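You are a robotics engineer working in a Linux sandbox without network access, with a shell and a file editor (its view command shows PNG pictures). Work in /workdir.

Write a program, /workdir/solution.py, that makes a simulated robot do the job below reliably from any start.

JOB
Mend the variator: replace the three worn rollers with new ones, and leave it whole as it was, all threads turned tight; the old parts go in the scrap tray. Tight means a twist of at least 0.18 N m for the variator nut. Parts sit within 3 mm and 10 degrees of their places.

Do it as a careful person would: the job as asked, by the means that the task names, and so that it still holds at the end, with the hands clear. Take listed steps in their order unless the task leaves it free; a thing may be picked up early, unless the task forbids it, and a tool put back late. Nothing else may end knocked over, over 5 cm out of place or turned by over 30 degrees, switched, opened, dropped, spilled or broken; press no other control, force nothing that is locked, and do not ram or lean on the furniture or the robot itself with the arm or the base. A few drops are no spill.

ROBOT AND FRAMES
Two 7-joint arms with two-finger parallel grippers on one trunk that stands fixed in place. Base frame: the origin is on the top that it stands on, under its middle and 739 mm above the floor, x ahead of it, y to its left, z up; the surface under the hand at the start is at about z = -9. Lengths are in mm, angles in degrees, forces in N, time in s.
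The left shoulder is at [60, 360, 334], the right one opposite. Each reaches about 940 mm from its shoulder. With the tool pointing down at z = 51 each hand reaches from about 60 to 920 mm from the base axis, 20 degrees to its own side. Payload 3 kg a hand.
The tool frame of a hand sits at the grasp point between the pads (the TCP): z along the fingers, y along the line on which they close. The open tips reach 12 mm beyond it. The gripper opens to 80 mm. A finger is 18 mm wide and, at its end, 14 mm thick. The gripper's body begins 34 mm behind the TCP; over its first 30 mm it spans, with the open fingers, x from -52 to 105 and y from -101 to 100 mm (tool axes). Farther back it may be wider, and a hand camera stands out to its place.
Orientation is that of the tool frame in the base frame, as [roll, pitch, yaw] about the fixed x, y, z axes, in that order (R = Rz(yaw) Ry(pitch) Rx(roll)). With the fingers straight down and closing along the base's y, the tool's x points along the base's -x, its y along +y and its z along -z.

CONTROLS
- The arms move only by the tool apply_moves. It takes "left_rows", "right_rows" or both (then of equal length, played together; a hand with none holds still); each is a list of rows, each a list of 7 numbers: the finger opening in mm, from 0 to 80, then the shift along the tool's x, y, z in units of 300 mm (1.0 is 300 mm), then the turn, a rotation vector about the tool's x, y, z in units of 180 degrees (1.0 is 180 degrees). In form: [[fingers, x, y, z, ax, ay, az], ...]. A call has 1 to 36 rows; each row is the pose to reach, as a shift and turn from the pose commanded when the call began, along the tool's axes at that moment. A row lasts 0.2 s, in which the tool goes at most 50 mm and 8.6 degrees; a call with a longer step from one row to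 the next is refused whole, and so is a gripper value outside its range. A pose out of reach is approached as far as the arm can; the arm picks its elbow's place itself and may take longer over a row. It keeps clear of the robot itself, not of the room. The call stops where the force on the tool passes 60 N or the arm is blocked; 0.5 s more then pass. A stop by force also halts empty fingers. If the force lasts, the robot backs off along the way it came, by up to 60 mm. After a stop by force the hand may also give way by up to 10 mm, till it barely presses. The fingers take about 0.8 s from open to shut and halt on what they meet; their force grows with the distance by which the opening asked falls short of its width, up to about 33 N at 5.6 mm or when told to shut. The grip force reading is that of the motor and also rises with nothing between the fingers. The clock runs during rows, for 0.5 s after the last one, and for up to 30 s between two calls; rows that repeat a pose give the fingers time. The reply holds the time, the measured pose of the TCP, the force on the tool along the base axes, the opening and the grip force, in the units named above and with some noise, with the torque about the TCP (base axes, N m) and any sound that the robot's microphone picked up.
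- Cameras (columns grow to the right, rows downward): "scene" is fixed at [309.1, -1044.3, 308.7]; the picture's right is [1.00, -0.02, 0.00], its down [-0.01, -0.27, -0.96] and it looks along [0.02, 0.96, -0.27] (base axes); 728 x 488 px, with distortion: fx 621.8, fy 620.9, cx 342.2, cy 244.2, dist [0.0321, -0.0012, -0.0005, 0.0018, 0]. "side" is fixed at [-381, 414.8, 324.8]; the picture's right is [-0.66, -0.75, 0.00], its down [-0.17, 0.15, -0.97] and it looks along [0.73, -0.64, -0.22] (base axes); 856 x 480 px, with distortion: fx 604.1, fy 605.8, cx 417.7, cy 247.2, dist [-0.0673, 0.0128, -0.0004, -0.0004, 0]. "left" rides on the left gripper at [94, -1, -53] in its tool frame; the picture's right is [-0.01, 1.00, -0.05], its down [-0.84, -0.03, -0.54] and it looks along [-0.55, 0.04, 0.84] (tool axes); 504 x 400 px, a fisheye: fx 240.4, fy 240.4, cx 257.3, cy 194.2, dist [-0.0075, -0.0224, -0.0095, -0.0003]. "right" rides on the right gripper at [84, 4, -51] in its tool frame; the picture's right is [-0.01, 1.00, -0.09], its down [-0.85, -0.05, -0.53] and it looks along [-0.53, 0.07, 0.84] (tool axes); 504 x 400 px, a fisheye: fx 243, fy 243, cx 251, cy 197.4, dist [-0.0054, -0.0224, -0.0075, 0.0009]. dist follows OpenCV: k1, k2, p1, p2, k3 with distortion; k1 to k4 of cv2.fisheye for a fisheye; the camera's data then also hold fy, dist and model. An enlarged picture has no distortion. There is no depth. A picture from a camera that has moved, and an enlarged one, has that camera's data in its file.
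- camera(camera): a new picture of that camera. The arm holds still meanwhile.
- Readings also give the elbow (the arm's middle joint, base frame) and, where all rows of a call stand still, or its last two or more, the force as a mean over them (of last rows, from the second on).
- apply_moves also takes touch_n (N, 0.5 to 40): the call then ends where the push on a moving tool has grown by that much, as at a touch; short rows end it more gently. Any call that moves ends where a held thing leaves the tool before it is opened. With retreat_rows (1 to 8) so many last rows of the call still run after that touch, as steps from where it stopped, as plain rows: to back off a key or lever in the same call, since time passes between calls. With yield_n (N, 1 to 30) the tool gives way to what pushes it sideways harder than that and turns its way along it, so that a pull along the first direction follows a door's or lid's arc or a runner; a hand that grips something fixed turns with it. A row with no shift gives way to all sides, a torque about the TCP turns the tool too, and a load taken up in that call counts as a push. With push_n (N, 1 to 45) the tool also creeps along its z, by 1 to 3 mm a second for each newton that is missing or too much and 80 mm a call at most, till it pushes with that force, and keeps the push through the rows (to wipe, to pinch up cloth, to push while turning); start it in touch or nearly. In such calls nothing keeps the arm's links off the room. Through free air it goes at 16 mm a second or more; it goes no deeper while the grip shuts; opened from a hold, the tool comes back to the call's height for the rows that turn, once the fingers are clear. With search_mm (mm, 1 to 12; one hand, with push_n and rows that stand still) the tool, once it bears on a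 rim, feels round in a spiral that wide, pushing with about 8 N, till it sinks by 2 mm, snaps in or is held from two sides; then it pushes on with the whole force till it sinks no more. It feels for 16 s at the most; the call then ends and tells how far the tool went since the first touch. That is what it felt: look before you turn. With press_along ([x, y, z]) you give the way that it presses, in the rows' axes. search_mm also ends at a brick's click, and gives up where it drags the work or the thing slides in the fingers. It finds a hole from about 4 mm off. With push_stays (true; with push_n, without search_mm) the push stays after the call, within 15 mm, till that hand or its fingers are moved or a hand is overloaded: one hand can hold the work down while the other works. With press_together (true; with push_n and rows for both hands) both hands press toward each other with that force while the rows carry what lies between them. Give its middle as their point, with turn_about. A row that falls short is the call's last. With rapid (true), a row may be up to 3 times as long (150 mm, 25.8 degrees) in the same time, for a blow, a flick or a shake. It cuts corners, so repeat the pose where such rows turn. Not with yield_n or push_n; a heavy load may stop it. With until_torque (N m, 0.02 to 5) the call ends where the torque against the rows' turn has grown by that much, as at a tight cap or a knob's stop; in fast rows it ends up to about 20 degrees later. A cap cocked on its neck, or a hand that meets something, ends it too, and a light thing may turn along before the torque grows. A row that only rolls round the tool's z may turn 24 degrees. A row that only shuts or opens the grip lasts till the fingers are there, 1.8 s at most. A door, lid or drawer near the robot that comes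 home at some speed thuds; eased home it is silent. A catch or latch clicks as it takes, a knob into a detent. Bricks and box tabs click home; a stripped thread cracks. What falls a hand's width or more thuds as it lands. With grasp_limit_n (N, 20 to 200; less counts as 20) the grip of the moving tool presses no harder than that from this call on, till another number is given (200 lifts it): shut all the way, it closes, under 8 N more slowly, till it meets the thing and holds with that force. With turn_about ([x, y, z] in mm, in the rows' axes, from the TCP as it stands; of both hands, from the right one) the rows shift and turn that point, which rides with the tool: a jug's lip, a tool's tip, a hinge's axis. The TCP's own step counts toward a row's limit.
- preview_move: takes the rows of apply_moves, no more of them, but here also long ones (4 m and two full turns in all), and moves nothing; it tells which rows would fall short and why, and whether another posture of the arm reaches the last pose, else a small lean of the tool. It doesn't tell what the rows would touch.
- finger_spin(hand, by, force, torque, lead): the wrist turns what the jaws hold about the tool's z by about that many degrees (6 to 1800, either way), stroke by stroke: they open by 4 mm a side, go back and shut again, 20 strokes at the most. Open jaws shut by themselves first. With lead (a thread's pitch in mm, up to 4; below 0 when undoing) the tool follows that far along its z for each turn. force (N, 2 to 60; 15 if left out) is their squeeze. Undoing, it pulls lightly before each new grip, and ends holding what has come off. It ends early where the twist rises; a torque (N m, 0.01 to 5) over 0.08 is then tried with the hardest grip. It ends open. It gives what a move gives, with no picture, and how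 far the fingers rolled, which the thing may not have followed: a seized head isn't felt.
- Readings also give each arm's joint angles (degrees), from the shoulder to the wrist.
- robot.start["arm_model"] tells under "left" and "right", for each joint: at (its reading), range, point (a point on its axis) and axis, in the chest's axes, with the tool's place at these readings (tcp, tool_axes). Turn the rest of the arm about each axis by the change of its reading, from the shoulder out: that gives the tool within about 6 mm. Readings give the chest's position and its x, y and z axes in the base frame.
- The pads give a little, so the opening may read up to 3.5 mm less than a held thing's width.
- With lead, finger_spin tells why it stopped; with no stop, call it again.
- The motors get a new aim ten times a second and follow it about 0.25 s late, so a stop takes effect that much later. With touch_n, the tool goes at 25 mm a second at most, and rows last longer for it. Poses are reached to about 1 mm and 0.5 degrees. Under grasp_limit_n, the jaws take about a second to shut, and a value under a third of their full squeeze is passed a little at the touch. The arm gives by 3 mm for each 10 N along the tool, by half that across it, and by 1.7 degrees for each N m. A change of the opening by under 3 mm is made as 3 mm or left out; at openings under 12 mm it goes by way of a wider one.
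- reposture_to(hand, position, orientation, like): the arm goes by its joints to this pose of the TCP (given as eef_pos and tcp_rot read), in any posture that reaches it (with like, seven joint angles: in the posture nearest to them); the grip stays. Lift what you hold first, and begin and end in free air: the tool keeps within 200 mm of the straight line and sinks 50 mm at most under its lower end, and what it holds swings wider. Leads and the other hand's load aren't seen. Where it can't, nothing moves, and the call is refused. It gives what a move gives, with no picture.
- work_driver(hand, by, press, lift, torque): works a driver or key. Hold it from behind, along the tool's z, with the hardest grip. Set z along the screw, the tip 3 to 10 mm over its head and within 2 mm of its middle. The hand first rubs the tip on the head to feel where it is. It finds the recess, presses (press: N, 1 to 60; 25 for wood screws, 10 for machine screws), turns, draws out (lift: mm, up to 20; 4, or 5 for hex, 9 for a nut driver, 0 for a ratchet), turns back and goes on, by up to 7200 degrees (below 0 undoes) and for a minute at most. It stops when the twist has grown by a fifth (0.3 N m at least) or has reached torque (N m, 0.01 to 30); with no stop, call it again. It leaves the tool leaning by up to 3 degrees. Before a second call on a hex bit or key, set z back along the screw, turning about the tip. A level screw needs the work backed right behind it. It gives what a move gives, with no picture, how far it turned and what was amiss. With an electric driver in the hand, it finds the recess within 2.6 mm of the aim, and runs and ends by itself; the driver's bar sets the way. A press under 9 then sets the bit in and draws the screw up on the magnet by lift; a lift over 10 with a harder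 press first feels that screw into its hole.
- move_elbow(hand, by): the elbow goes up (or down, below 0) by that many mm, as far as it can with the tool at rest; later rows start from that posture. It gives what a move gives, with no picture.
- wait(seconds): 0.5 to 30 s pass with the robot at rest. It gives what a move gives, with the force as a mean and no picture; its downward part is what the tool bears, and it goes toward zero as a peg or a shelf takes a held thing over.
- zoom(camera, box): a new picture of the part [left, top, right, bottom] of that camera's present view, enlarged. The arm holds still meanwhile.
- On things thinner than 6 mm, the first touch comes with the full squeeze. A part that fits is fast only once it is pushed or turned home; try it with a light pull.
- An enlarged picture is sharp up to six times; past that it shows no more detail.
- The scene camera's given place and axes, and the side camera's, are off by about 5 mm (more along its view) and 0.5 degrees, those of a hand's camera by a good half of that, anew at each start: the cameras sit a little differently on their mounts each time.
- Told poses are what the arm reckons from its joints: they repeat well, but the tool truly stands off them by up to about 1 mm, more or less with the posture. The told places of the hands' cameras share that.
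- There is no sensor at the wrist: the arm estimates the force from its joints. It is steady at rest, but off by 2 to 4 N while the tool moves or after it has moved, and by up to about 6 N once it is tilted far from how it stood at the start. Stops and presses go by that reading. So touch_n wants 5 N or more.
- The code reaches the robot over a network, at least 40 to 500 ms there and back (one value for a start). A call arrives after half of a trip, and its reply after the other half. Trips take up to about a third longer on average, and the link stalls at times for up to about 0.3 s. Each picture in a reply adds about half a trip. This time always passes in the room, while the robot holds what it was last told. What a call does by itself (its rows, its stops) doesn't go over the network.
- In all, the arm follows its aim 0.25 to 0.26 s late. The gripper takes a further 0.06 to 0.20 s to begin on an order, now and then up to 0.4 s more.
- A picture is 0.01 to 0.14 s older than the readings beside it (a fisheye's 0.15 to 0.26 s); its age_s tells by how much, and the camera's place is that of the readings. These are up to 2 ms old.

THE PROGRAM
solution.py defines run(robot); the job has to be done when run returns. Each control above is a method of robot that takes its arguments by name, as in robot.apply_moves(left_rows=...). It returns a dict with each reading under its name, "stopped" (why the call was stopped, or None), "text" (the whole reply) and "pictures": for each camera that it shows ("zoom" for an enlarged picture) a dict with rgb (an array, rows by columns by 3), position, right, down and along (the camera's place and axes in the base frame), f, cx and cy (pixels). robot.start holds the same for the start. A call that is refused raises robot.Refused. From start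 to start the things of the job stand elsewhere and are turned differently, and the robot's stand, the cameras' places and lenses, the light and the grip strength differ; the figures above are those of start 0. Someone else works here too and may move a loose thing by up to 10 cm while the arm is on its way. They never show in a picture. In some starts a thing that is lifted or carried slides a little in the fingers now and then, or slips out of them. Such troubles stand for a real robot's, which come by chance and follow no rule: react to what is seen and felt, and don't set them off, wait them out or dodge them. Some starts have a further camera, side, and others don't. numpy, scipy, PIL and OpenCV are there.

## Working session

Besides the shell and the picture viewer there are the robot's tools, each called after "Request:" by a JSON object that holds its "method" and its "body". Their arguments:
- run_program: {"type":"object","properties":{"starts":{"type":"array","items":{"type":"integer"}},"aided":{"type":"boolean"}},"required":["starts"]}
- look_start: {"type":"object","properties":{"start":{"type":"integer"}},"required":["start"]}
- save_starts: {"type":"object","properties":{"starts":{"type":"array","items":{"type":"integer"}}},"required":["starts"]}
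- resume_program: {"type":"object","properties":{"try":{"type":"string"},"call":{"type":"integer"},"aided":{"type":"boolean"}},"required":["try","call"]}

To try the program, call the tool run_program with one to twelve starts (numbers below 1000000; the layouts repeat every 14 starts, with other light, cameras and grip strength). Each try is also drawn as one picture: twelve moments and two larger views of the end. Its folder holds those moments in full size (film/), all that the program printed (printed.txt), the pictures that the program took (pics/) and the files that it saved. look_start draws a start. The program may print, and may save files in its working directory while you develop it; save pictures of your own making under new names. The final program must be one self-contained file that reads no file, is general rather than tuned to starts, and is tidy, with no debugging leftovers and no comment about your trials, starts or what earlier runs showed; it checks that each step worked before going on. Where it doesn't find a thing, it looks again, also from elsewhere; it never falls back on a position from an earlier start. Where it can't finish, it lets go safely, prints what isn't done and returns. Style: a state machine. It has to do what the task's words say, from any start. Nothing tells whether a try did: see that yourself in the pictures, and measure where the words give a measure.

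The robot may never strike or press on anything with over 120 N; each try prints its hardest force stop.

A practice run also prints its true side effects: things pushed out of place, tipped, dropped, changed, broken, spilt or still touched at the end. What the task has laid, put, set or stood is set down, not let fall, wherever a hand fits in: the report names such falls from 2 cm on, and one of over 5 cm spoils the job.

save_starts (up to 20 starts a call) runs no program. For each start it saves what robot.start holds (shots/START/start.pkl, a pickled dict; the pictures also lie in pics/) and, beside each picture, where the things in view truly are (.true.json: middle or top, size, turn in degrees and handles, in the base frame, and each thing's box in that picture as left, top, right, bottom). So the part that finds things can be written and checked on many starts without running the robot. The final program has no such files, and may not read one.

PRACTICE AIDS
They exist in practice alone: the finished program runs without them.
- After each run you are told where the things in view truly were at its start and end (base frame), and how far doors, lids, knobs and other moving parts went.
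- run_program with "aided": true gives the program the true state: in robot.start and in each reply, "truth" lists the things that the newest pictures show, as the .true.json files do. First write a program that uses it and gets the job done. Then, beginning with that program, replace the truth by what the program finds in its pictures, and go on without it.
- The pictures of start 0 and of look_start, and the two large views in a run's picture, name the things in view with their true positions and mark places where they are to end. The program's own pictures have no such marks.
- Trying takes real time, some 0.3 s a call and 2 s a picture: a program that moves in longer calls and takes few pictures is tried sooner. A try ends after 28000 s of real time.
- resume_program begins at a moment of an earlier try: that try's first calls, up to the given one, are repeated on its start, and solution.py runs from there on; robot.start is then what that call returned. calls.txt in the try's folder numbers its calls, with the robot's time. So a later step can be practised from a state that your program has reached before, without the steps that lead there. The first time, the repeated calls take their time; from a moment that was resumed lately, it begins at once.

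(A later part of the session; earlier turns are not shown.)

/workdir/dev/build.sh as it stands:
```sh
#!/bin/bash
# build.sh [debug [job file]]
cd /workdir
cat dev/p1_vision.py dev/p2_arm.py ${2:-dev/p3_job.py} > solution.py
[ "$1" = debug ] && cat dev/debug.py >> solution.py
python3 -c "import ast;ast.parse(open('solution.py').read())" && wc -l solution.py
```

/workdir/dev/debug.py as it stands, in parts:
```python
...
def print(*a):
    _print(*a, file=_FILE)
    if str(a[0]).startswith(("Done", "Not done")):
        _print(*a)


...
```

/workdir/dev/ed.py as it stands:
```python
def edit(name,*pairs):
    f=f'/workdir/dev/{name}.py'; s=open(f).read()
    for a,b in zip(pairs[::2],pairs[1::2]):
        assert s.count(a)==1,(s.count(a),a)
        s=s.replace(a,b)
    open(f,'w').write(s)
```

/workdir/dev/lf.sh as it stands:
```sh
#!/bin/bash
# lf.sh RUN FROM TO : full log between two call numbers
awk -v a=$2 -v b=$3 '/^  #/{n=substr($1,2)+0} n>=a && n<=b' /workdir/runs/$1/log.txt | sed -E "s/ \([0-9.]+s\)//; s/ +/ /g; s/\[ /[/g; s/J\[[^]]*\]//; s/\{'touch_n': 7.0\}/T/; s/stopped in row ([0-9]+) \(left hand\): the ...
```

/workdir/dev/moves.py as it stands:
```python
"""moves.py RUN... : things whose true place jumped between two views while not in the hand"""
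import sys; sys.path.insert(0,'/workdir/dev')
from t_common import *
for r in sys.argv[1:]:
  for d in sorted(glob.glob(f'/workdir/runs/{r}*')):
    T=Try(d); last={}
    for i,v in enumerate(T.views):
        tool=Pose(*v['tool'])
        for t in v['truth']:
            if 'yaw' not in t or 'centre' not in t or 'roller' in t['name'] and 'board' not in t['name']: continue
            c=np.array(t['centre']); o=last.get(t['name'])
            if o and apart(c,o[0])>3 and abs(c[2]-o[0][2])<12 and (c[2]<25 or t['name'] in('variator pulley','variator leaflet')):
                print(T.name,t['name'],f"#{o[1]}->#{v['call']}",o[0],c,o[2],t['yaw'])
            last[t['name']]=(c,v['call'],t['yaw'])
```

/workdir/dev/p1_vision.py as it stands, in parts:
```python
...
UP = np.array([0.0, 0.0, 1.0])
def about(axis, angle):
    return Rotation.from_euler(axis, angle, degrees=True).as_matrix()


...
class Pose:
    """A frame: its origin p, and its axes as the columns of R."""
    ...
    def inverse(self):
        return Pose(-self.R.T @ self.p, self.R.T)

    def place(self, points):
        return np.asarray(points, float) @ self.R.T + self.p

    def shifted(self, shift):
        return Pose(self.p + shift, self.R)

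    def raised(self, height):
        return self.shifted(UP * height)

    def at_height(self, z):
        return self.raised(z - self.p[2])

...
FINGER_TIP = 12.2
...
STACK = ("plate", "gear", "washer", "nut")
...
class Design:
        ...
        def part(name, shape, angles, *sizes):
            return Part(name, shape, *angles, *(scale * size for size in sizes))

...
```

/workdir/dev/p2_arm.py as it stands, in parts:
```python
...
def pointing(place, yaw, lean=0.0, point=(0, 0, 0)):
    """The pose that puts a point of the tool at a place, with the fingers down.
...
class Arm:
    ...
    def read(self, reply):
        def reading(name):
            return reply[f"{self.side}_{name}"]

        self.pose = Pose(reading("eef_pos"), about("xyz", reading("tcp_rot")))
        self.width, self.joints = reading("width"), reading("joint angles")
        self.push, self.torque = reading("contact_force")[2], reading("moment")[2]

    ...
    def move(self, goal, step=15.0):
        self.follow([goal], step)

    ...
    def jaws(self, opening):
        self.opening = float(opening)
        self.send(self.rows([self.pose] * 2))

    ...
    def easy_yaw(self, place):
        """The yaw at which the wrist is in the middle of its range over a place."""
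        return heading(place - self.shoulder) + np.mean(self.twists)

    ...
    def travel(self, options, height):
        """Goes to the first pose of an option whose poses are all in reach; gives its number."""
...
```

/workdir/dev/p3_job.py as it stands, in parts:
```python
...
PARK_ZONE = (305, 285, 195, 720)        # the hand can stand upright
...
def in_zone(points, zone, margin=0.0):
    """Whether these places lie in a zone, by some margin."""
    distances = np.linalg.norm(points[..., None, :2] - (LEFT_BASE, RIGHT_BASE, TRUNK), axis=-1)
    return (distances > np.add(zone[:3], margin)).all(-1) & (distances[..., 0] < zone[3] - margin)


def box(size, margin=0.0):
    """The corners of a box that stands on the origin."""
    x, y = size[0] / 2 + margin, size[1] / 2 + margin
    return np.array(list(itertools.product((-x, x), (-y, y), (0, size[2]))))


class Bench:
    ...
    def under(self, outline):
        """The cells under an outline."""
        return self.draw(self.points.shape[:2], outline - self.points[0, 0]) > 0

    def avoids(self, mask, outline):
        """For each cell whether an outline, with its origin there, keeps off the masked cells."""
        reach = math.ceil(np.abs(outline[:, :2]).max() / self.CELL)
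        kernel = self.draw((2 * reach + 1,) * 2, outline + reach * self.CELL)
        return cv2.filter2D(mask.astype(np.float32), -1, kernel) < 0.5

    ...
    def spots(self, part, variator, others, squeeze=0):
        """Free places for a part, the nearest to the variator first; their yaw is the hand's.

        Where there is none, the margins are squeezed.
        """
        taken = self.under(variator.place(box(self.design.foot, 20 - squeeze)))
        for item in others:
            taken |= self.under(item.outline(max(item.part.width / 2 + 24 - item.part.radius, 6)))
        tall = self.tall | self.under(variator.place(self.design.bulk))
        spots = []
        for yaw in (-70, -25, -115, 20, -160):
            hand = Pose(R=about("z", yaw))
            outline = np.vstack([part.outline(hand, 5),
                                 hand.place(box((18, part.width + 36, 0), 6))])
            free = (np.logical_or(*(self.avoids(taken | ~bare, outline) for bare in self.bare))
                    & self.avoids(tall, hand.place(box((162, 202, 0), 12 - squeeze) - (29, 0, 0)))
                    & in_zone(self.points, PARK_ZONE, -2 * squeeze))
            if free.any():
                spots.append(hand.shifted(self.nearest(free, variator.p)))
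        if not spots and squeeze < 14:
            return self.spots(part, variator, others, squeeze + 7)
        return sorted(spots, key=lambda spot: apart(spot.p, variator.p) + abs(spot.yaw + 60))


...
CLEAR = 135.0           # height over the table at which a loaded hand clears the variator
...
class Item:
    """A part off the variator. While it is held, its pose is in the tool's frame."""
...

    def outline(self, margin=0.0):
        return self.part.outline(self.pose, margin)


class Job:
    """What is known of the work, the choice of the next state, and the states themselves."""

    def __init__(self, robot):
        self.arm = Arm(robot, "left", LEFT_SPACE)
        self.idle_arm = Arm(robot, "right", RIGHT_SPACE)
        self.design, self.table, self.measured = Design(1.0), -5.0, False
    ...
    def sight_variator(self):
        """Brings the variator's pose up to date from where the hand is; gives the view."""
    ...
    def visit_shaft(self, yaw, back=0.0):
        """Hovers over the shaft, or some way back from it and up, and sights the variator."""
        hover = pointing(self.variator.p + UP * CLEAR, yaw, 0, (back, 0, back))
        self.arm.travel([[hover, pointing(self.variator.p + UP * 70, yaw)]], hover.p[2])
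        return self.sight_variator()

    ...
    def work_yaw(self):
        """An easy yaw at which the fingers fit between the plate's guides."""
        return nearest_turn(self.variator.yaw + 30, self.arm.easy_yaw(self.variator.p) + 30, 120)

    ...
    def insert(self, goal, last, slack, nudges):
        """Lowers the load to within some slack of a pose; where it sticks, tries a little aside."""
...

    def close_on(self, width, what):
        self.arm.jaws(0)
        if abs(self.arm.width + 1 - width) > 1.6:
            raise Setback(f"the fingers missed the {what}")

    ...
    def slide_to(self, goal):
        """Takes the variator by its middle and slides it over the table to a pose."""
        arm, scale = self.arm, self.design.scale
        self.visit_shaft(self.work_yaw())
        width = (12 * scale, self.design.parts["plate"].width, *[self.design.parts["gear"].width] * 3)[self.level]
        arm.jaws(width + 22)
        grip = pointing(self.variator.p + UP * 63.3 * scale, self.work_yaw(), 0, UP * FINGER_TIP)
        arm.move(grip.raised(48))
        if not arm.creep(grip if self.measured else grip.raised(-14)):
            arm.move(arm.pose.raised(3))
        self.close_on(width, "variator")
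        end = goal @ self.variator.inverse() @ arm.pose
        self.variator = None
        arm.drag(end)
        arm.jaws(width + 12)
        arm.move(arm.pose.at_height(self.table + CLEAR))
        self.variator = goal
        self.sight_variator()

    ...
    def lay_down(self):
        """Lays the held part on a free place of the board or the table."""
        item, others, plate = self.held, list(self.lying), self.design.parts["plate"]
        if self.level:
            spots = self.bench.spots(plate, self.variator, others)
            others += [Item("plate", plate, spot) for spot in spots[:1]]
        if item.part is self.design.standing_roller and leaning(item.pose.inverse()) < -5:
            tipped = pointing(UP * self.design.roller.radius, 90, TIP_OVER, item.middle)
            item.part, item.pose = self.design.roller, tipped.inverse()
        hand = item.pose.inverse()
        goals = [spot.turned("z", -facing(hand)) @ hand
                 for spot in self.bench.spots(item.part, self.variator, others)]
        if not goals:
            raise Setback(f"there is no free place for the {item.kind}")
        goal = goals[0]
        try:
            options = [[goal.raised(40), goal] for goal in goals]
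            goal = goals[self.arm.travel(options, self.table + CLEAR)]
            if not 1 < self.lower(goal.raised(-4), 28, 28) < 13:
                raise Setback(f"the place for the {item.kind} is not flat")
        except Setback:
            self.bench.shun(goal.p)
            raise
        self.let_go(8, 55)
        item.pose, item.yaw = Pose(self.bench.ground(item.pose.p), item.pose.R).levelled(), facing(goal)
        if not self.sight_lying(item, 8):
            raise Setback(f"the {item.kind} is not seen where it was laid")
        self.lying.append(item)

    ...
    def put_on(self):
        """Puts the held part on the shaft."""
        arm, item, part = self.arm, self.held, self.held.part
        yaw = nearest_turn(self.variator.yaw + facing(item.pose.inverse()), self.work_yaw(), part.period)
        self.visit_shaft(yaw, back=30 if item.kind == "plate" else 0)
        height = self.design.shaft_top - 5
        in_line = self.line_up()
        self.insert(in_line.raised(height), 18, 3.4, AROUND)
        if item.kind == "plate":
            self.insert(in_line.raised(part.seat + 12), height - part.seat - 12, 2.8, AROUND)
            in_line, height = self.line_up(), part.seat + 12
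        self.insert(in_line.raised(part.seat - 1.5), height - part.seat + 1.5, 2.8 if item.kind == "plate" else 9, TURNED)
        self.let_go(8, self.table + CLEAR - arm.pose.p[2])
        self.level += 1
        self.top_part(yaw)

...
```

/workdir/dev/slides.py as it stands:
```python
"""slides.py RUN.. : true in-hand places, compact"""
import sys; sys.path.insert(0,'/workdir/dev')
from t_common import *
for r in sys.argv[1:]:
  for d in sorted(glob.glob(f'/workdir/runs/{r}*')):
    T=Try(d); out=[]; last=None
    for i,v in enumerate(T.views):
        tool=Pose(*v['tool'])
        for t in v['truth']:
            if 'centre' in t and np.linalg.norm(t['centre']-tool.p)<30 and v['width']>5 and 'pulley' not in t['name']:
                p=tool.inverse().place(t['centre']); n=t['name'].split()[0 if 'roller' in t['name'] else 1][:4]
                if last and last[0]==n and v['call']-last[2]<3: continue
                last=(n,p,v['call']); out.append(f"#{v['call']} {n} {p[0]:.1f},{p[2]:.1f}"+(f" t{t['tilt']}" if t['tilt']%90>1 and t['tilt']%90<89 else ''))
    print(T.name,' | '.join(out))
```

```bash
cd /workdir && grep -v '^  #' $(ls -d runs/* | tail -1)/log.txt
```

```text
[217.0, -245.0, 40.0] [-209.0, 119.0] -120.46357328217528
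-220 [  55.   14.   10.  122.   -4.   45. -152.] ['row 3 (row 3:  body 47.0 ', 'row 3 (row 3:  body 27.0 ', 'ok', 'ok']
-190 [  58.   14.    8.  121.   -3.   45. -123.] ['ok', 'ok', 'ok', 'ok']
-160 [ 60.  14.   5. 121.  -2.  45. -93.] ['ok', 'ok', 'ok', 'ok']
-130 [ 62.  14.   3. 121.  -1.  45. -64.] ['ok', 'ok', 'ok', 'ok']
-100 [ 59.  14.   6. 121.  -2.  45. -33.] ['ok', 'ok', 'ok', 'ok']
-70 [ 62.  14.   4. 121.  -2.  45.  -4.] ['row 3 (row 3:  body 46.0 ', 'row 3 (row 3:  body 25.0 ', 'ok', 'ok']
-40 [ 64.  14.   1. 121.  -0.  45.  26.] ['row 3 (row 3:  body 47.0 ', 'row 3 (row 3:  body 27.0 ', 'ok', 'ok']
-10 [ 64.  14.   2. 121.  -1.  45.  56.] ['ok', 'ok', 'ok', 'ok']
20 [ 76.  14. -11. 121.   4.  45.  83.] ['row 3 (row 3:  body 34.0 ', 'row 3 (row 3:  body 10.0 ', 'ok', 'ok']
50 [ 79.  14. -14. 121.   5.  45. 112.] ['row 2, 3 (row 2: the arm would meet the other arm 33.0 ', 'row 2, 3 (row 2: the arm would meet the other arm 23.0 ', 'ok', 'ok']
80 [  29.   17.   37.  121.  -14.   46. -204.] ['ok', 'ok', 'ok', 'ok']
```

```bash
cd /workdir && cat > /tmp/e.py <<'EOF'
import sys; sys.path.insert(0,'/workdir/dev')
from ed import edit
edit('p3_job',
'''            taken |= self.under(item.outline(max(item.part.width / 2 + 24 - item.part.radius, 6)))
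''',
'''            taken |= self.under(item.room())
''',
'''            outline = np.vstack([part.outline(hand, 5),
                                 hand.place(box((18, part.width + 36, 0), 6))])
            free = (np.logical_or(*(self.avoids(taken | ~bare, outline) for bare in self.bare))
''',
'''            room = Item(part.name, part, Pose(), yaw=yaw).room(6 - squeeze / 3)
            free = (np.logical_or(*(self.avoids(taken | ~bare, room) for bare in self.bare))
''',
'''                    & in_zone(self.points, PARK_ZONE, -2 * squeeze))''',
'''                    & in_zone(self.points, PARK_ZONE, -2 * squeeze) & (self.points[..., 0] > 120))''',
'''    def outline(self, margin=0.0):
        return self.part.outline(self.pose, margin)
''',
'''    def outline(self, margin=0.0):
        return self.part.outline(self.pose, margin)

    def room(self, margin=6.0):
        """The outline of a lying thing and of the fingers that will take it."""
        fingers = box((18, self.part.width + 36, 0), margin)
        yaws = range(0, 180, 30) if self.yaw is None else [self.yaw]
        return np.vstack([self.outline(margin)]
                         + [Pose(self.pose.p, about("z", yaw)).place(fingers) for yaw in yaws])
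''',
'''            others += [Item("plate", plate, spot) for spot in spots[:1]]''',
'''            others += [Item("plate", plate, spot, yaw=spot.yaw) for spot in spots[:1]]''',
'''    def close_on(self, width, what):
        self.arm.jaws(0)
        if abs(self.arm.width + 1 - width) > 1.6:''',
'''    def close_on(self, width, what):
        self.arm.jaws(0)
        if abs(self.arm.width + 1 - width) > (1.6 if self.measured else 4):''',
'''        arm, scale = self.arm, self.design.scale
        self.visit_shaft(self.work_yaw())
        width = (12 * scale, self.design.parts["plate"].width, *[self.design.parts["gear"].width] * 3)[self.level]
        arm.jaws(width + 22)
        grip = pointing(self.variator.p + UP * 63.3 * scale, self.work_yaw(), 0, UP * FINGER_TIP)
        arm.move(grip.raised(48))
''',
'''        arm, scale, start = self.arm, self.design.scale, self.variator
        grips = [pointing(start.p + UP * 63.3 * scale, arm.easy_yaw(start.p) + turn, 0, UP * FINGER_TIP)
                 for turn in (0, -35, 35, 70, 105)]
        ways = [[grip.at_height(self.table + CLEAR), grip, goal @ start.inverse() @ grip] for grip in grips]
        grip = grips[arm.travel(ways, self.table + CLEAR)]
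        self.sight_variator()
        grip = grip.shifted(self.variator.p - start.p)
        width = self.design.parts[STACK[self.level > 1]].width if self.level else 12 * scale
        arm.jaws(width + 22)
        arm.move(grip.raised(48))
''')
EOF
python3 /tmp/e.py; dev/build.sh debug; dev/lf.sh 024_start3 280 300 190; echo; dev/lf.sh 024_start13 408 424 190
```

```text
1773 solution.py
 #280 preview: row 1, 2, 3 (row 1: joint 4 at its end ; short by 78.0 mm and 0.0 degrees; another
 #281 l repos0 [299.8 120.1 190.1] y-87.5 l25.0 w18.7 F[-1.3 2.8 0.6] Mz-0.08  
 #283 a8 [197.9 209.6 74.9] y-86.9 l25.1 w18.7 F[-1.1 2.6 1.3] Mz-0.05  
 #284 a2 [198. 209.6 74.9] y-86.9 l25.1 w27.8 F[-1.1 2.7 1.3] Mz-0.04  
 #285 v42 m50 lying<fetch 0.72 at [200.6 214.4 5.9] off [2.9 -1.5 0. ] yaw 0.2 tilt 0.0
 stuff [165.5 159.7 132.9] -0.02 -0.01
 #286 a2 [198. 209.6 74.9] y-86.9 l25.1 w27.8 F[-1.1 2.6 1.3] Mz-0.02  
 #287 a3 [199.4 210.5 55.9] y-89.0 l25.0 w27.8 F[-0.6 3.9 2.1] Mz0.1  
FETCH: the left arm was held up
RECOVER
 #288 a2 [199.4 210.5 55.9] y-89.0 l25.0 w27.8 F[-0.8 3.9 2.1] Mz0.1  
 #289 a4 [199.9 209.7 71.5] y-89.0 l25.0 w27.8 F[-1.2 3.6 1.3] Mz-0.2  
FETCH
 #290 a8 [299.9 120.4 190.8] y-89.0 l25.0 w27.8 F[-1.6 4.3 2.2] Mz-0.17  
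 #291 l repos0 [300.2 119.5 190.1] y-72.0 l25.1 w27.8 F[-0.6 3.7 1.6] Mz-0.11  
 #293 a7 [216. 181. 74.6] y-72.0 l24.9 w27.8 F[-0.5 3. 2.1] Mz-0.08  
 #294 a2 [216.1 181. 74.7] y-72.0 l24.9 w27.8 F[-0.5 3.1 2.1] Mz-0.07  
 #295 v43 m51 lying<fetch 0.78 at [216.6 184.6 5.9] off [2.4 -1.3 0. ] yaw 15.8 tilt 0.0
 stuff [145. 140.1 117.8] -0.02 -0.03
 #296 a2 [216.1 181. 74.7] y-72.0 l24.9 w27.8 F[-0.5 3.1 2.1] Mz-0.09  
 #297 a3 [218. 179.9 47.5] y-74.2 l25.0 w27.8 F[-1.8 3.1 1.2] Mz0.03  
 #298 a6 [217.6 179.7 39.7] y-74.2 l25.0 w27.8 F[-1.1 3.3 2.2] Mz0.09  T 
 #299 a5 [218.7 179.4 32.9] y-74.2 l25.1 w27.8 F[-1.5 3.2 1.6] Mz-0.04  T 
 #300 a6 [218.1 179.7 25.3] y-74.3 l25.1 w27.8 F[-1. 3.6 1.2] Mz0.11  T 

 #408 a4 [376. -220.2 84.8] y-50.2 l-0.0 w36.1 F[0.4 -0.3 2.8] Mz-0.01  T STOP4
 #409 a2 [376.1 -220.1 88.5] y-48.7 l0.2 w36.1 F[0.5 3.8 -1. ] Mz-0.02  
 #410 a2 [376. -220.4 87.5] y-48.1 l-0.1 w36.1 F[0.2 4.7 3.1] Mz0.06  T 
 #411 a4 [376.1 -220.2 84.7] y-48.1 l-0.2 w36.1 F[1.3 1.8 1. ] Mz0.14  T STOP4
 #412 a2 [375.7 -220.4 88.3] y-51.4 l0.4 w36.1 F[1.5 4.3 -2.2] Mz0.02  
 #413 a2 [376. -220.2 87.7] y-51.4 l0.1 w36.1 F[0.8 4.9 1.2] Mz0.05  T 
 #414 a4 [376. -220.3 84.7] y-51.4 l-0.0 w36.1 F[-0.2 0.3 0.7] Mz0.08  T STOP4
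 #415 a2 [375.7 -220.1 88.4] y-47.3 l0.1 w36.1 F[-0.7 4.7 0. ] Mz-0.01  
 #416 a2 [376. -220.1 87.6] y-47.2 l-0.2 w36.1 F[0.2 6.2 1.3] Mz-0.01  T 
 #417 a4 [375.9 -220.2 84.3] y-47.2 l-0.3 w36.1 F[0.2 1.9 0.5] Mz0.01  T STOP4
PUT_ON: the gear does not go into its place
RECOVER
 #418 a2 [375.9 -220.2 84.3] y-47.2 l-0.2 w36.1 F[-0.5 4.8 1.4] Mz-0.01  
 #419 a10 [375.6 -220.9 132.9] y-47.3 l-0.3 w36.1 F[1.3 2.2 -1.5] Mz-0.13  
PUT_ON
 #421 a5 [375.6 -220.1 133.2] y-49.4 l0.0 w36.1 F[1.2 0.6 -0.5] Mz-0.08  
 #422 v61 m80 variator<visit_shaft 0.80 at [375.8 -219.3 -2.3] off [0.3 0.3 0.1] yaw -76.9 tilt 0.1
 #423 v62 m81 load<line_up 0.78 at [374.8 -218.9 121.2] off [-0.4 0.5 0.4] yaw -77.0 tilt 0.5
 slid -0.0
 #424 a3 [375.8 -220.1 111.5] y-49.4 l-0.4 w36.1 F[0.8 1.4 0.1] Mz-0.05  
```

```bash
cd /workdir && dev/lf.sh 024_start3 495 542 150; echo ...; dev/lf.sh 024_start3 576 625 150 | awk 'NR<50'; python3 dev/slides.py 024 | cut -c1-260; python3 dev/moves.py 024
```

```text
 #495 a2 [339.7 -151. 103. ] y150.5 l0.4 w27.0 F[-0.4 1.4 0.1] Mz0.05  
 #496 a3 [339.5 -151. 132.1] y150.5 l0.4 w27.0 F[-1.6 2.2 -0.8] Mz-0.01  
RUN_DOWN_NUT
 #497 a4 [339.9 -151.8 190.2] y150.5 l0.4 w27.0 F[-1.2 1.1 -0.8] Mz-0.08  
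 #498 l repos0 [339.3 -151.1 189.9] y13.6 l0.0 w27.0 F[-0.4 0.4 -0.3] Mz0.04  
 #500 a4 [339. -151.2 131.7] y13.6 l0.0 w27.0 F[-1.1 1.8 0. ] Mz0.18  
 #501 v72 m91 variator<visit_shaft 0.73 at [339.5 -151.2 -3.3] off [0. 0.1 -0.2] yaw -119.4 tilt 0.1
 #502 v73 m92 on_shaft<top_part 0.96 at [340.1 -151. 88.1] off [0.7 0.3 2.5] yaw -118.8 tilt 0.0
 on shaft nut 9.09
 #503 a2 [339. -151.2 131.8] y13.6 l0.0 w27.0 F[-1. 1.8 0. ] Mz0.19  
 #504 a4 [339.8 -151.4 114.4] y31.3 l0.0 w27.0 F[-0.8 1.6 -0.5] Mz-0.09  
 #505 a3 [339.9 -151.2 110.9] y31.2 l-0.0 w27.0 F[-1.2 0.8 -0.1] Mz0.05  T 
 #506 a3 [339. -150.9 105.8] y31.2 l-0.0 w27.0 F[-0.8 1.4 -0.7] Mz0.05  T 
 #507 a3 [339.2 -151.4 102.2] y31.2 l-0.0 w27.0 F[-1.2 0.9 -0.3] Mz0.09  T 
 #508 a2 [339.5 -151.3 102.4] y31.2 l0.2 w18.2 F[-0.4 1.9 0.4] Mz0.05  
 #509 a12 [339.7 -151.4 101.2] y151.0 l0.0 w18.2 F[-0.1 1.5 -0.4] Mz0.06  {'until_torque': 0.3} 
 #510 a2 [339.7 -151.4 101.1] y151.0 l0.0 w27.0 F[-0.1 1.9 -0.3] Mz0.03  
 #511 a12 [340.2 -151.8 101.8] y31.6 l0.2 w27.0 F[-2.1 1.7 0.2] Mz-0.03  
 #512 a2 [338.9 -151.2 100.4] y31.1 l-0.1 w27.0 F[-1.9 2.1 -0.4] Mz0.03  
 #513 a2 [339. -151.3 100.4] y31.2 l-0.0 w18.2 F[-1.5 1.6 -0.2] Mz0.04  
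 #514 a12 [339. -151.3 99.5] y150.7 l0.4 w18.2 F[0.1 2.4 -0.9] Mz-0.01  {'until_torque': 0.3} 
 #515 a2 [339. -151.3 99.5] y150.8 l0.4 w27.0 F[-1.4 1.8 -0.8] Mz-0.01  
 #516 a12 [339.5 -151. 99.9] y31.1 l-0.0 w27.0 F[-0.9 1.4 -0.5] Mz-0.15  
 #517 a2 [339.4 -151. 99.8] y31.0 l0.0 w27.0 F[-1. 1.6 -0.6] Mz-0.16  
 #518 a2 [339.3 -150.8 99.8] y31.0 l0.0 w18.2 F[-1.9 2.9 -0.3] Mz-0.25  
 #519 a12 [339.4 -151.1 99.6] y4.0 l0.0 w18.2 F[-0.3 3.6 -0.2] Mz-0.19  {'until_torque': 0.3} stopped in row 3 (left hand): the torque grew by the amo
 #520 a2 [339.4 -151.2 99.6] y4.0 l0.0 w27.0 F[-1. 2.6 -0.2] Mz-0.19  
TIGHTEN
 #522 a6 [339.1 -151.4 132.1] y13.5 l-0.1 w27.0 F[-1. 2.5 -0.3] Mz-0.05  
 #523 v74 m93 variator<visit_shaft 0.73 at [338.3 -151.1 -3.2] off [-1.1 0.2 -0.1] yaw -119.4 tilt 0.1
 #524 v75 m94 on_shaft<top_part 0.96 at [338.8 -150.9 85.9] off [0.5 0.2 0.3] yaw -145.6 tilt 0.0
 on shaft nut 6.78
 #525 a2 [339.1 -151.4 132.1] y13.4 l-0.1 w27.0 F[-1. 2.5 -0.3] Mz-0.06  
 #526 a3 [338.3 -151.2 111.3] y4.9 l0.2 w27.0 F[-0.6 2.7 0.5] Mz-0.17  
 #527 a3 [338.1 -151.2 109.1] y3.9 l-0.3 w27.0 F[-0.4 2. 1.1] Mz-0.02  T 
 #528 a4 [339.1 -150.4 103.6] y4.6 l0.3 w27.0 F[-1.4 1.8 0.4] Mz-0.02  T 
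 #529 a3 [337.5 -151.5 100. ] y4.6 l-0.1 w27.0 F[-0.7 2.3 0.5] Mz0.12  T 
 #530 a2 [337.6 -151.4 100.1] y4.6 l-0.1 w18.2 F[-0.7 2.5 0.7] Mz0.09  
 #531 a1 [337.6 -151.4 100.1] y4.1 l-0.1 w18.2 F[-2.4 5.1 7.2] Mz0.13  
 #532 a1 [337.6 -151.4 100.1] y3.6 l-0.1 w18.2 F[-2.9 5.1 7.4] Mz-0.01  
 #533 a1 [337.6 -151.4 100.1] y3.1 l-0.1 w18.2 F[-3.3 5. 7.5] Mz0.01  
 #534 a1 [337.6 -151.4 100.1] y2.7 l-0.1 w18.2 F[-3.4 4.3 7.7] Mz-0.05  
 #535 a1 [337.7 -151.4 100.1] y2.2 l-0.1 w18.2 F[-3.6 4.1 7.5] Mz-0.07  
 #536 a1 [337.7 -151.4 100.1] y1.7 l-0.1 w18.2 F[-3.8 4.1 7.3] Mz0.0  
 #537 a2 [337.7 -151.3 100. ] y-4.3 l-0.1 w18.2 F[-2.8 4.7 7.1] Mz0.01  
 #538 a2 [337.7 -151.3 100. ] y-10.2 l-0.1 w18.2 F[-3.8 5.6 6.4] Mz-0.01  
 #539 a2 [337.7 -151.2 100. ] y-16.2 l-0.1 w18.2 F[-3.3 3.6 7.5] Mz0.11  
 #540 a2 [337.7 -151.1 99.9] y-21.9 l-0.1 w18.2 F[-1.3 5.1 7.2] Mz0.08  
 #541 a2 [337.7 -151.1 99.9] y-28.3 l-0.1 w18.2 F[-2.8 4. 6.9] Mz0.08  
 #542 a2 [337.8 -151. 99.9] y-34.2 l-0.2 w18.2 F[-3.1 3.6 6.8] Mz-0.08  
...
 #576 a2 [338.8 -151.8 98.9] y122.0 l0.4 w18.2 F[-1.3 0.2 4.8] Mz-0.02  
 #577 a1 [338.8 -151.8 98.9] y122.0 l0.4 w18.2 F[0. -2.4 0.6] Mz-0.05  
 #578 a2 [337.8 -151.2 100.1] y121.5 l0.4 w27.0 F[-1.4 0.7 0.4] Mz-0.01  
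 #580 a6 [337.9 -151.5 131.7] y121.5 l-0.1 w27.0 F[-0.5 1.5 -0.8] Mz-0.09  
 #581 v76 m95 variator<visit_shaft 0.75 at [338.2 -151.6 -3.2] off [-0.1 -0.5 -0.1] yaw -119.3 tilt 0.1
 #582 v77 m96 on_shaft<top_part 0.87 at [338.2 -151.2 84.7] off [-0.1 0.5 -0.9] yaw -148.2 tilt 0.0
 on shaft nut 5.54
TIGHTEN: the nut is not tight yet
RECOVER
 #583 a2 [337.9 -151.5 131.7] y121.5 l-0.1 w27.0 F[-0.6 1.5 -0.7] Mz-0.1  
 #584 a2 [337.9 -151.5 131.7] y121.5 l-0.1 w27.0 F[-0.5 1.5 -0.8] Mz-0.1  
RUN_DOWN_NUT
 #585 a4 [338.1 -151.1 190.4] y121.5 l-0.3 w27.0 F[-1.4 2.3 0.1] Mz-0.2  
 #586 l repos0 [338.3 -151.8 190.5] y13.7 l0.0 w27.0 F[-1.4 1.8 -0.8] Mz0.08  
 #588 a4 [338. -151.1 131.3] y13.6 l0.0 w27.0 F[-1.5 1.2 0.3] Mz0.05  
 #589 v78 m97 variator<visit_shaft 0.75 at [338.4 -151.2 -3.3] off [0.2 0.5 -0.2] yaw -119.5 tilt 0.1
 #590 v79 m98 on_shaft<top_part 0.91 at [338.8 -151.1 84.7] off [0.4 0.2 -0.9] yaw -148.3 tilt 0.0
 on shaft nut 5.46
 #591 a2 [338. -151.1 131.4] y13.7 l0.0 w27.0 F[-1.6 1.2 0.2] Mz0.05  
 #592 a3 [338.3 -151.6 110.5] y1.3 l0.0 w27.0 F[-1.7 1.7 0.2] Mz0.12  
 #593 a3 [338.4 -151.6 106.6] y1.9 l0.0 w27.0 F[-1.8 1. 0.9] Mz0.08  T 
 #594 a3 [338.9 -151.1 102.9] y1.9 l0.0 w27.0 F[-0.7 1.1 0.6] Mz0.18  T 
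 #595 a3 [337.9 -150.9 99. ] y1.4 l0.3 w27.0 F[-0.7 1.4 0.1] Mz-0.03  T 
 #596 a2 [338. -151.1 99.1] y1.4 l0.2 w18.2 F[-0.8 0.4 0.2] Mz-0.03  
 #597 a12 [338.1 -151.4 98.2] y121.4 l0.0 w18.2 F[-1. 1.1 -0.5] Mz-0.12  {'until_torque': 0.3} 
 #598 a2 [338.1 -151.4 98.2] y121.6 l0.3 w27.0 F[-1.4 1.3 -0.5] Mz0.02  
 #599 a12 [337.7 -151. 98.3] y1.8 l-0.0 w27.0 F[-0.7 1.9 0.1] Mz-0.05  
 #600 a2 [338.7 -151.4 97.3] y1.4 l0.0 w27.0 F[-0.9 1.9 0. ] Mz0.03  
 #601 a2 [338.7 -151.2 97.3] y1.4 l0.0 w18.2 F[-1.2 2.9 0. ] Mz0.03  
 #602 a12 [337.6 -150.4 96. ] y121.2 l-0.1 w18.2 F[-3.5 4.8 0.1] Mz0.1  {'until_torque': 0.3} 
 #603 a2 [338.7 -151.6 96. ] y121.4 l0.0 w27.0 F[-0.9 2. 0.2] Mz0.13  
 #604 a12 [338.8 -151.5 95.7] y1.7 l-0.1 w27.0 F[-1.4 0.9 -0.5] Mz0.02  
 #605 a2 [338.2 -150.8 97.1] y1.5 l-0.1 w27.0 F[-1.5 1.3 -0.3] Mz-0.14  
 #606 a2 [338.2 -150.9 97.1] y1.5 l-0.1 w18.2 F[-1.5 0.2 -0.4] Mz-0.11  
 #607 a12 [338. -150.8 95.9] y121.1 l0.0 w18.2 F[-3.4 6.3 1.8] Mz0.03  {'until_torque': 0.3} 
 #608 a2 [337.9 -150.8 95.9] y121.1 l0.0 w27.0 F[-1.2 1.8 -0.1] Mz0.06  
 #609 a12 [338.5 -150.9 95.8] y1.7 l0.1 w27.0 F[-1. 1.8 0.5] Mz-0.07  
 #610 a2 [338.5 -150.8 95.8] y1.4 l0.2 w27.0 F[-0.9 1.8 0.3] Mz-0.1  
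 #611 a2 [338.5 -150.9 94.3] y1.4 l0.2 w18.2 F[-0.6 1.8 0.4] Mz-0.05  
 #612 a12 [337.6 -150.4 93. ] y121.3 l0.0 w18.2 F[-4.7 3.7 1. ] Mz0.0  {'until_torque': 0.3} 
 #613 a2 [338.6 -151. 94.4] y121.3 l0.0 w27.0 F[-0.9 2.1 0.5] Mz-0.01  
 #614 a12 [337.8 -151.2 93.3] y1.8 l0.0 w27.0 F[-0.5 1.6 0.3] Mz0.05  
 #615 a2 [339. -151.6 94.6] y1.4 l-0.1 w27.0 F[-0.3 1.4 0.5] Mz0.04  
 #616 a2 [339.3 -150.9 94.3] y1.4 l0.2 w18.2 F[1. 2.6 0.5] Mz0.01  
 #617 a2 [339.2 -151.4 94.2] y-21.5 l0.2 w18.2 F[0. 2.6 -0.1] Mz-0.01  {'until_torque': 0.3} 
 #618 a2 [339.1 -151.4 94.1] y-21.3 l0.2 w27.0 F[-1.5 2.6 -0.1] Mz-0.02  
TIGHTEN
 #620 a10 [337.6 -150.8 132. ] y13.5 l-0.1 w27.0 F[-1.6 2.1 -0.4] Mz0.0  
 #621 v80 m99 variator<visit_shaft 0.77 at [338.1 -151.1 -3.2] off [-0.2 0.1 -0.1] yaw -119.5 tilt 0.1
024_start0 #187 worn -10.7,16.2 | #204 worn -12.1,16.0 | #227 worn -11.7,16.0 | #255 crea -11.1,12.8 | #282 crea -9.4,13.4 | #309 crea -9.9,13.7 | #334 plat 0.4,10.6 | #349 plat 1.1,11.0 | #375 gear 0.3,9.8 | #409 wash 0.0,10.9 | #441 nut 0.6,9.2
024_start1 
024_start10 #175 worn -10.4,15.7 | #192 worn -10.9,15.1 | #209 worn -9.9,15.9 | #238 crea -9.9,13.5 | #270 crea -9.5,13.5 | #300 crea -10.0,12.7 | #325 plat 0.1,11.2 | #340 plat 0.1,11.5 | #365 gear 0.8,9.4 | #399 wash 0.2,11.3 | #431 nut -0.1,9.9
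024_start13 #180 worn -11.1,15.9 | #197 worn -10.7,15.4 | #214 worn -11.6,15.3 | #243 crea -9.8,13.9 | #299 crea -10.1,13.5 | #328 crea -10.6,13.9 | #353 plat 0.5,10.6 | #368 plat 0.2,11.2 | #393 gear 1.0,8.5 | #422 gear 0.5,9.2 | #478 wash -0.5,10.3 | #510 nu
024_start3 #192 worn -11.0,15.2 t86 | #213 worn -11.4,16.1 t88 | #230 worn -11.0,15.8 | #259 crea -9.3,14.0 | #323 crea -9.9,13.7 | #354 crea -9.5,14.4 | #379 plat 0.9,11.0 | #395 plat 0.7,11.7 | #420 gear 0.4,9.3 | #454 wash 0.1,11.4 | #486 nut -0.6,9.8
024_start4 #176 worn -10.4,15.2 | #193 worn -11.0,15.7 | #210 worn -11.1,15.7 | #239 crea -9.1,14.1 | #283 crea -9.5,13.2 | #316 crea -9.5,13.8 | #341 plat -0.7,10.8 | #356 plat -0.1,10.8 | #381 gear -0.9,9.6 | #415 wash -1.3,10.6 | #447 nut -0.2,9.7
024_start7 
024_start8 
024_start9 #193 worn -10.8,14.7 | #210 worn -10.7,16.4 | #231 worn -12.2,17.6 | #260 crea -9.5,13.8 | #287 crea -9.9,15.9 | #314 crea -9.6,14.6 | #339 plat -0.1,11.1 | #354 plat 0.5,11.6 | #379 gear 0.3,9.6 | #413 wash -0.4,10.9 | #445 nut 0.5,9.4
024_start0 variator pulley #11->#22 [ 221. -129.   37.] [286. -94.  37.] -48.0 -48.0
024_start0 variator pulley #556->#565 [290. -93.  37.] [ 225. -127.   37.] -60.0 -48.0
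024_start13 variator pulley #10->#22 [ 368. -235.   42.] [ 375. -219.   42.] -79.0 -77.0
024_start13 thick washer #449->#453 [240. -82.   0.] [272. -11.   0.] -105.0 -104.0
024_start3 variator pulley #10->#21 [ 310. -182.   44.] [ 341. -151.   44.] -120.0 -120.0
024_start3 variator pulley #672->#681 [ 338. -151.   44.] [ 315. -180.   44.] -120.0 -120.0
024_start8 variator pulley #33->#45 [ 328. -192.   43.] [ 329. -189.   43.] -60.0 -60.0
024_start9 variator pulley #12->#23 [ 188. -124.   39.] [257. -76.  39.] -43.0 -42.0
024_start9 variator pulley #561->#570 [256. -76.  39.] [ 189. -121.   39.] -43.0 -42.0
```

```bash
cd /workdir && dev/lf.sh 024_start13 391 408 130; dev/lf.sh 024_start13 424 438 130;  echo; dev/lf.sh 024_start0 500 556 130 | awk '{print $1,$6,$8,$(NF)}' | tr '\n' '|'
```

```text
 #392 a14 [375.2 -219.1 133.5] y-49.4 l-0.3 w36.1 F[0.9 1.2 -0.6] Mz-0.06  
 #393 v59 m78 variator<visit_shaft 0.80 at [375.5 -219.6 -2.3] off [0.2 -0.6 0.1] yaw -77.0 tilt 0.1
 #394 v60 m79 load<line_up 0.78 at [374.2 -217.9 121.7] off [-1.1 0.7 0.5] yaw -77.1 tilt 0.4
 slid 0.3
 #395 a3 [375.7 -220.3 112.6] y-49.4 l0.1 w36.1 F[0.2 1. 1.1] Mz0.02  
 #396 a3 [375.9 -220.2 107.9] y-49.4 l0.1 w36.1 F[0.9 1. 0.6] Mz0.07  T 
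 #397 a2 [375.8 -220.2 105.5] y-49.4 l0.1 w36.1 F[0.7 2.1 1.1] Mz0.16  T 
 #398 a3 [376.1 -220.2 101.8] y-49.4 l0.1 w36.1 F[1.5 0.8 1.1] Mz0.07  T 
 #399 a3 [375.8 -220.2 98.7] y-48.9 l-0.3 w36.1 F[0.2 0.4 2.1] Mz0.1  T 
 #400 a3 [376. -220.1 93.5] y-49.4 l0.1 w36.1 F[-0.6 1.7 0.9] Mz0.08  T 
 #401 a2 [375.9 -220.1 94.3] y-49.4 l0.1 w36.1 F[0.4 1.7 -0.2] Mz0.02  
 #402 a3 [375.8 -220. 91.5] y-49.4 l0.1 w36.1 F[-0.4 0.4 2.3] Mz0.03  T 
 #403 a3 [376.1 -220.3 87.5] y-49.4 l0.1 w36.1 F[0. 2.3 0.6] Mz-0.02  T 
 #404 a3 [376. -220.2 84.7] y-49.4 l0.2 w36.1 F[-0.5 4.3 2.8] Mz-0.01  T 
 #405 a3 [376. -220. 84.8] y-49.4 l-0.2 w36.1 F[-0.4 2.5 0.5] Mz0.0  T STOP3
 #406 a2 [376.1 -220.2 88.7] y-50.2 l0.1 w36.1 F[-1.9 4.7 -0.8] Mz-0.08  
 #407 a2 [375.9 -220.4 87. ] y-50.2 l0.1 w36.1 F[-1.4 5.1 2.3] Mz-0.03  T 
 #408 a4 [376. -220.2 84.8] y-50.2 l-0.0 w36.1 F[0.4 -0.3 2.8] Mz-0.01  T STOP4
 #424 a3 [375.8 -220.1 111.5] y-49.4 l-0.4 w36.1 F[0.8 1.4 0.1] Mz-0.05  
 #425 a2 [376.5 -219.3 108.6] y-49.4 l-0.4 w36.1 F[0.6 0.5 1. ] Mz-0.04  T 
 #426 a3 [376.4 -220.3 105.7] y-49.4 l-0.8 w36.1 F[0.2 1.8 0. ] Mz0.03  T 
 #427 a3 [375.6 -219.3 101.3] y-49.4 l-0.8 w36.1 F[-0.6 0.5 1.8] Mz-0.01  T 
 #428 a3 [375.9 -220.7 98.4] y-49.4 l0.0 w36.1 F[-0.3 1.4 -0.2] Mz-0.02  T 
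 #429 a3 [376.6 -220.4 98.4] y-49.1 l-0.3 w36.1 F[0.4 3.1 1.2] Mz-0.08  T STOP3
 #430 a2 [374.8 -218.4 103.2] y-49.1 l-0.6 w36.1 F[1.2 -0.3 -0.5] Mz-0.08  
 #431 a2 [374.6 -219.3 100.4] y-49.6 l-0.6 w36.1 F[0.8 2.1 0. ] Mz-0.01  T 
 #432 a3 [375.8 -218.7 98.4] y-49.6 l-0.5 w36.1 F[0.5 -0.8 1.5] Mz0.0  T 
 #433 a3 [375.6 -218.9 94.7] y-49.1 l-0.7 w36.1 F[2.5 -2. 4.6] Mz0.0  T 
 #434 a2 [375.7 -218.9 92.8] y-49.1 l-0.5 w36.1 F[0.5 0. 1.6] Mz0.01  
 #435 a2 [375.7 -220. 91.3] y-49.6 l-0.4 w36.1 F[0.2 1.6 0.4] Mz0.08  T 
 #436 a3 [376.4 -219.9 87.6] y-49.6 l-0.4 w36.1 F[1.3 0.9 0.2] Mz-0.01  T 
 #437 a3 [376.4 -220.2 84.7] y-49.3 l-0.7 w36.1 F[-0.1 1.1 1.4] Mz-0.13  T 
 #438 a3 [376.3 -220.1 84.4] y-49.3 l-0.7 w36.1 F[-0.7 1.1 1.5] Mz-0.09  T STOP3

#500 y19.1 w26.7 T|#501 y19.1 w17.7 Mz0.14|#502 y19.1 w17.7 Mz0.14|#503 y18.6 w17.7 Mz0.11|#504 y18.1 w17.7 Mz0.1|#505 y17.6 w17.7 Mz0.11|#506 y17.2 w17.7 Mz0.13|#507 y16.7 w17.7 Mz0.12|#508 y10.6 w17.7 Mz-0.01|#509 y4.8 w17.7 Mz-0.05|#510 y-1.4 w17.7 Mz0.0|#511 y-7.2 w17.7 Mz0.0|#512 y-13.2 w17.7 Mz-0.14|#513 y-19.2 w17.7 Mz-0.05|#514 y-25.0 w17.7 Mz0.03|#515 ] l0.1 Mz0.02|#516 ] l0.1 Mz0.04|#517 ] l0.1 Mz0.07|#518 ] l0.1 Mz0.06|#519 y-55.3 w17.7 Mz0.02|#520 y-61.2 w17.7 Mz-0.04|#521 y-67.1 w17.7 Mz-0.03|#522 y-73.3 w17.7 Mz-0.07|#523 y-79.1 w17.7 Mz-0.04|#524 y-85.4 w17.7 Mz-0.06|#525 y-91.1 w17.7 Mz-0.08|#526 y-97.3 w17.7 Mz0.01|#527 y-103.3 w17.7 Mz0.03|#528 y-109.5 w17.7 Mz0.16|#529 y-115.2 w17.7 Mz0.02|#530 y-121.2 w17.7 Mz-0.15|#531 y-127.4 w17.7 Mz0.13|#532 y-133.5 w17.7 Mz0.14|#533 y-139.1 w17.7 Mz0.04|#534 y-145.3 w17.7 Mz0.07|#535 y-151.0 w17.7 Mz0.04|#536 y-157.3 w17.7 Mz0.01|#537 y-163.3 w17.7 Mz-0.04|#538 y-169.2 w17.7 Mz0.08|#539 y-175.1 w17.7 Mz0.1|#540 y179.0 w17.7 Mz0.12|#541 y173.1 w17.7 Mz0.18|#542 y167.4 w17.7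 Mz0.39|#543 y161.6 w17.7 Mz0.43|#544 y155.3 w17.7 Mz0.42|#545 y149.2 w17.7 Mz0.33|#546 y148.9 w17.7 Mz0.22|#547 y148.6 w26.7 Mz-0.01|#549 y148.6 w26.7 Mz-0.06|#550 at -93.3 0.0|#551 at -93.2 0.0|on   0.12|SLIDE_BACK   SLIDE_BACK|#552 y148.6 w26.7 Mz-0.05|#553 190.3] l-0.2 Mz-0.04|#555 y-29.9 w26.7 Mz0.01|#556 at -93.1 0.2|
```

```bash
cd /workdir && cat > dev/tight.py <<'EOF'
"""tight.py RUN : the last readings of each TIGHTEN state"""
import sys,glob,re
import numpy as np
for d in sorted(sum([glob.glob(f'/workdir/runs/{r}*') for r in sys.argv[1:]],[])):
    L=open(d+'/log.txt').read().split('\nTIGHTEN\n')[1:]
    for part in L:
        part=re.split(r'\n[A-Z]',part)[0]
        rows=[(float(m[1]),float(m[2]),float(m[3])) for m in re.finditer(r' y(\S+) l\S+ w(\S+) F.* Mz(\S+)',part) if float(m[2])<24]
        if not rows: continue
        r=np.array(rows); h=re.findall(r'on shaft nut (\S+)',part)
        print(d.split('/')[-1],len(r),'base %.2f'%np.median(r[:-6,2]),'Mz',' '.join('%.2f'%x for x in r[-9:,2]),'dw',' '.join('%.1f'%x for x in r[-4:,1]-r[0,1]),'h',h)
EOF
python3 dev/tight.py 023 024; sed -i 's/2.8 if item.kind == "plate" else 9, TURNED/2.8 if item.kind == "plate" else 11.5, TURNED/' dev/p3_job.py; dev/build.sh debug
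```

```text
023_start11 34 base 0.12 Mz 0.00 0.08 0.15 0.22 0.38 0.44 0.49 0.39 0.29 dw 0.2 1.0 1.7 1.7 h ['0.63', '0.06']
023_start12 22 base 0.12 Mz 0.02 0.27 0.42 0.27 0.40 0.41 0.54 0.67 0.50 dw 0.0 0.0 0.8 0.8 h ['0.31', '0.09']
023_start2 48 base 0.02 Mz 0.00 0.03 0.02 -0.07 -0.10 -0.13 -0.18 -0.13 -0.16 dw 0.0 0.0 0.0 0.0 h ['0.83', '0.38']
023_start2 14 base 0.01 Mz 0.00 -0.01 0.10 0.03 0.17 0.27 0.27 0.22 0.24 dw 0.3 1.0 1.8 1.8 h ['-0.51', '-0.08']
023_start5 24 base -0.05 Mz -0.11 0.13 -0.06 0.10 0.15 0.28 0.52 0.53 0.34 dw 0.0 0.0 0.0 0.0 h ['0.47', '0.4']
023_start6 36 base -0.04 Mz 0.03 -0.03 0.02 0.09 0.26 0.38 0.49 0.47 0.24 dw 0.0 0.3 0.6 0.6 h ['0.63', '-0.12']
024_start0 46 base 0.03 Mz 0.08 0.10 0.12 0.18 0.39 0.43 0.42 0.33 0.22 dw 0.0 0.0 0.0 0.0 h ['0.99', '0.12']
024_start10 46 base -0.09 Mz -0.06 -0.12 -0.04 -0.01 0.14 0.08 0.31 0.53 0.31 dw 0.0 0.0 0.0 0.0 h ['1.17', '0.15']
024_start13 46 base 0.01 Mz -0.01 0.00 0.01 0.19 0.20 0.52 0.53 0.69 0.47 dw 0.0 0.2 0.2 0.2 h ['0.87', '0.1']
024_start3 48 base 0.01 Mz 0.13 -0.11 0.05 0.01 -0.15 0.02 0.02 -0.02 -0.05 dw 0.0 0.0 0.0 0.0 h ['6.78', '5.54']
024_start3 37 base 0.01 Mz -0.05 0.08 0.16 0.12 0.22 0.44 0.23 0.65 0.36 dw 0.0 0.0 0.0 0.0 h ['0.89', '0.09']
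024_start4 40 base 0.01 Mz 0.07 0.02 0.10 0.12 0.19 0.37 0.40 0.52 0.39 dw 0.0 0.2 1.1 1.1 h ['0.94', '0.3']
024_start9 43 base 0.09 Mz 0.10 0.05 0.16 0.25 0.40 0.39 0.51 0.63 0.32 dw 0.0 0.0 0.0 0.0 h ['0.96', '0.13']
1773 solution.py
```

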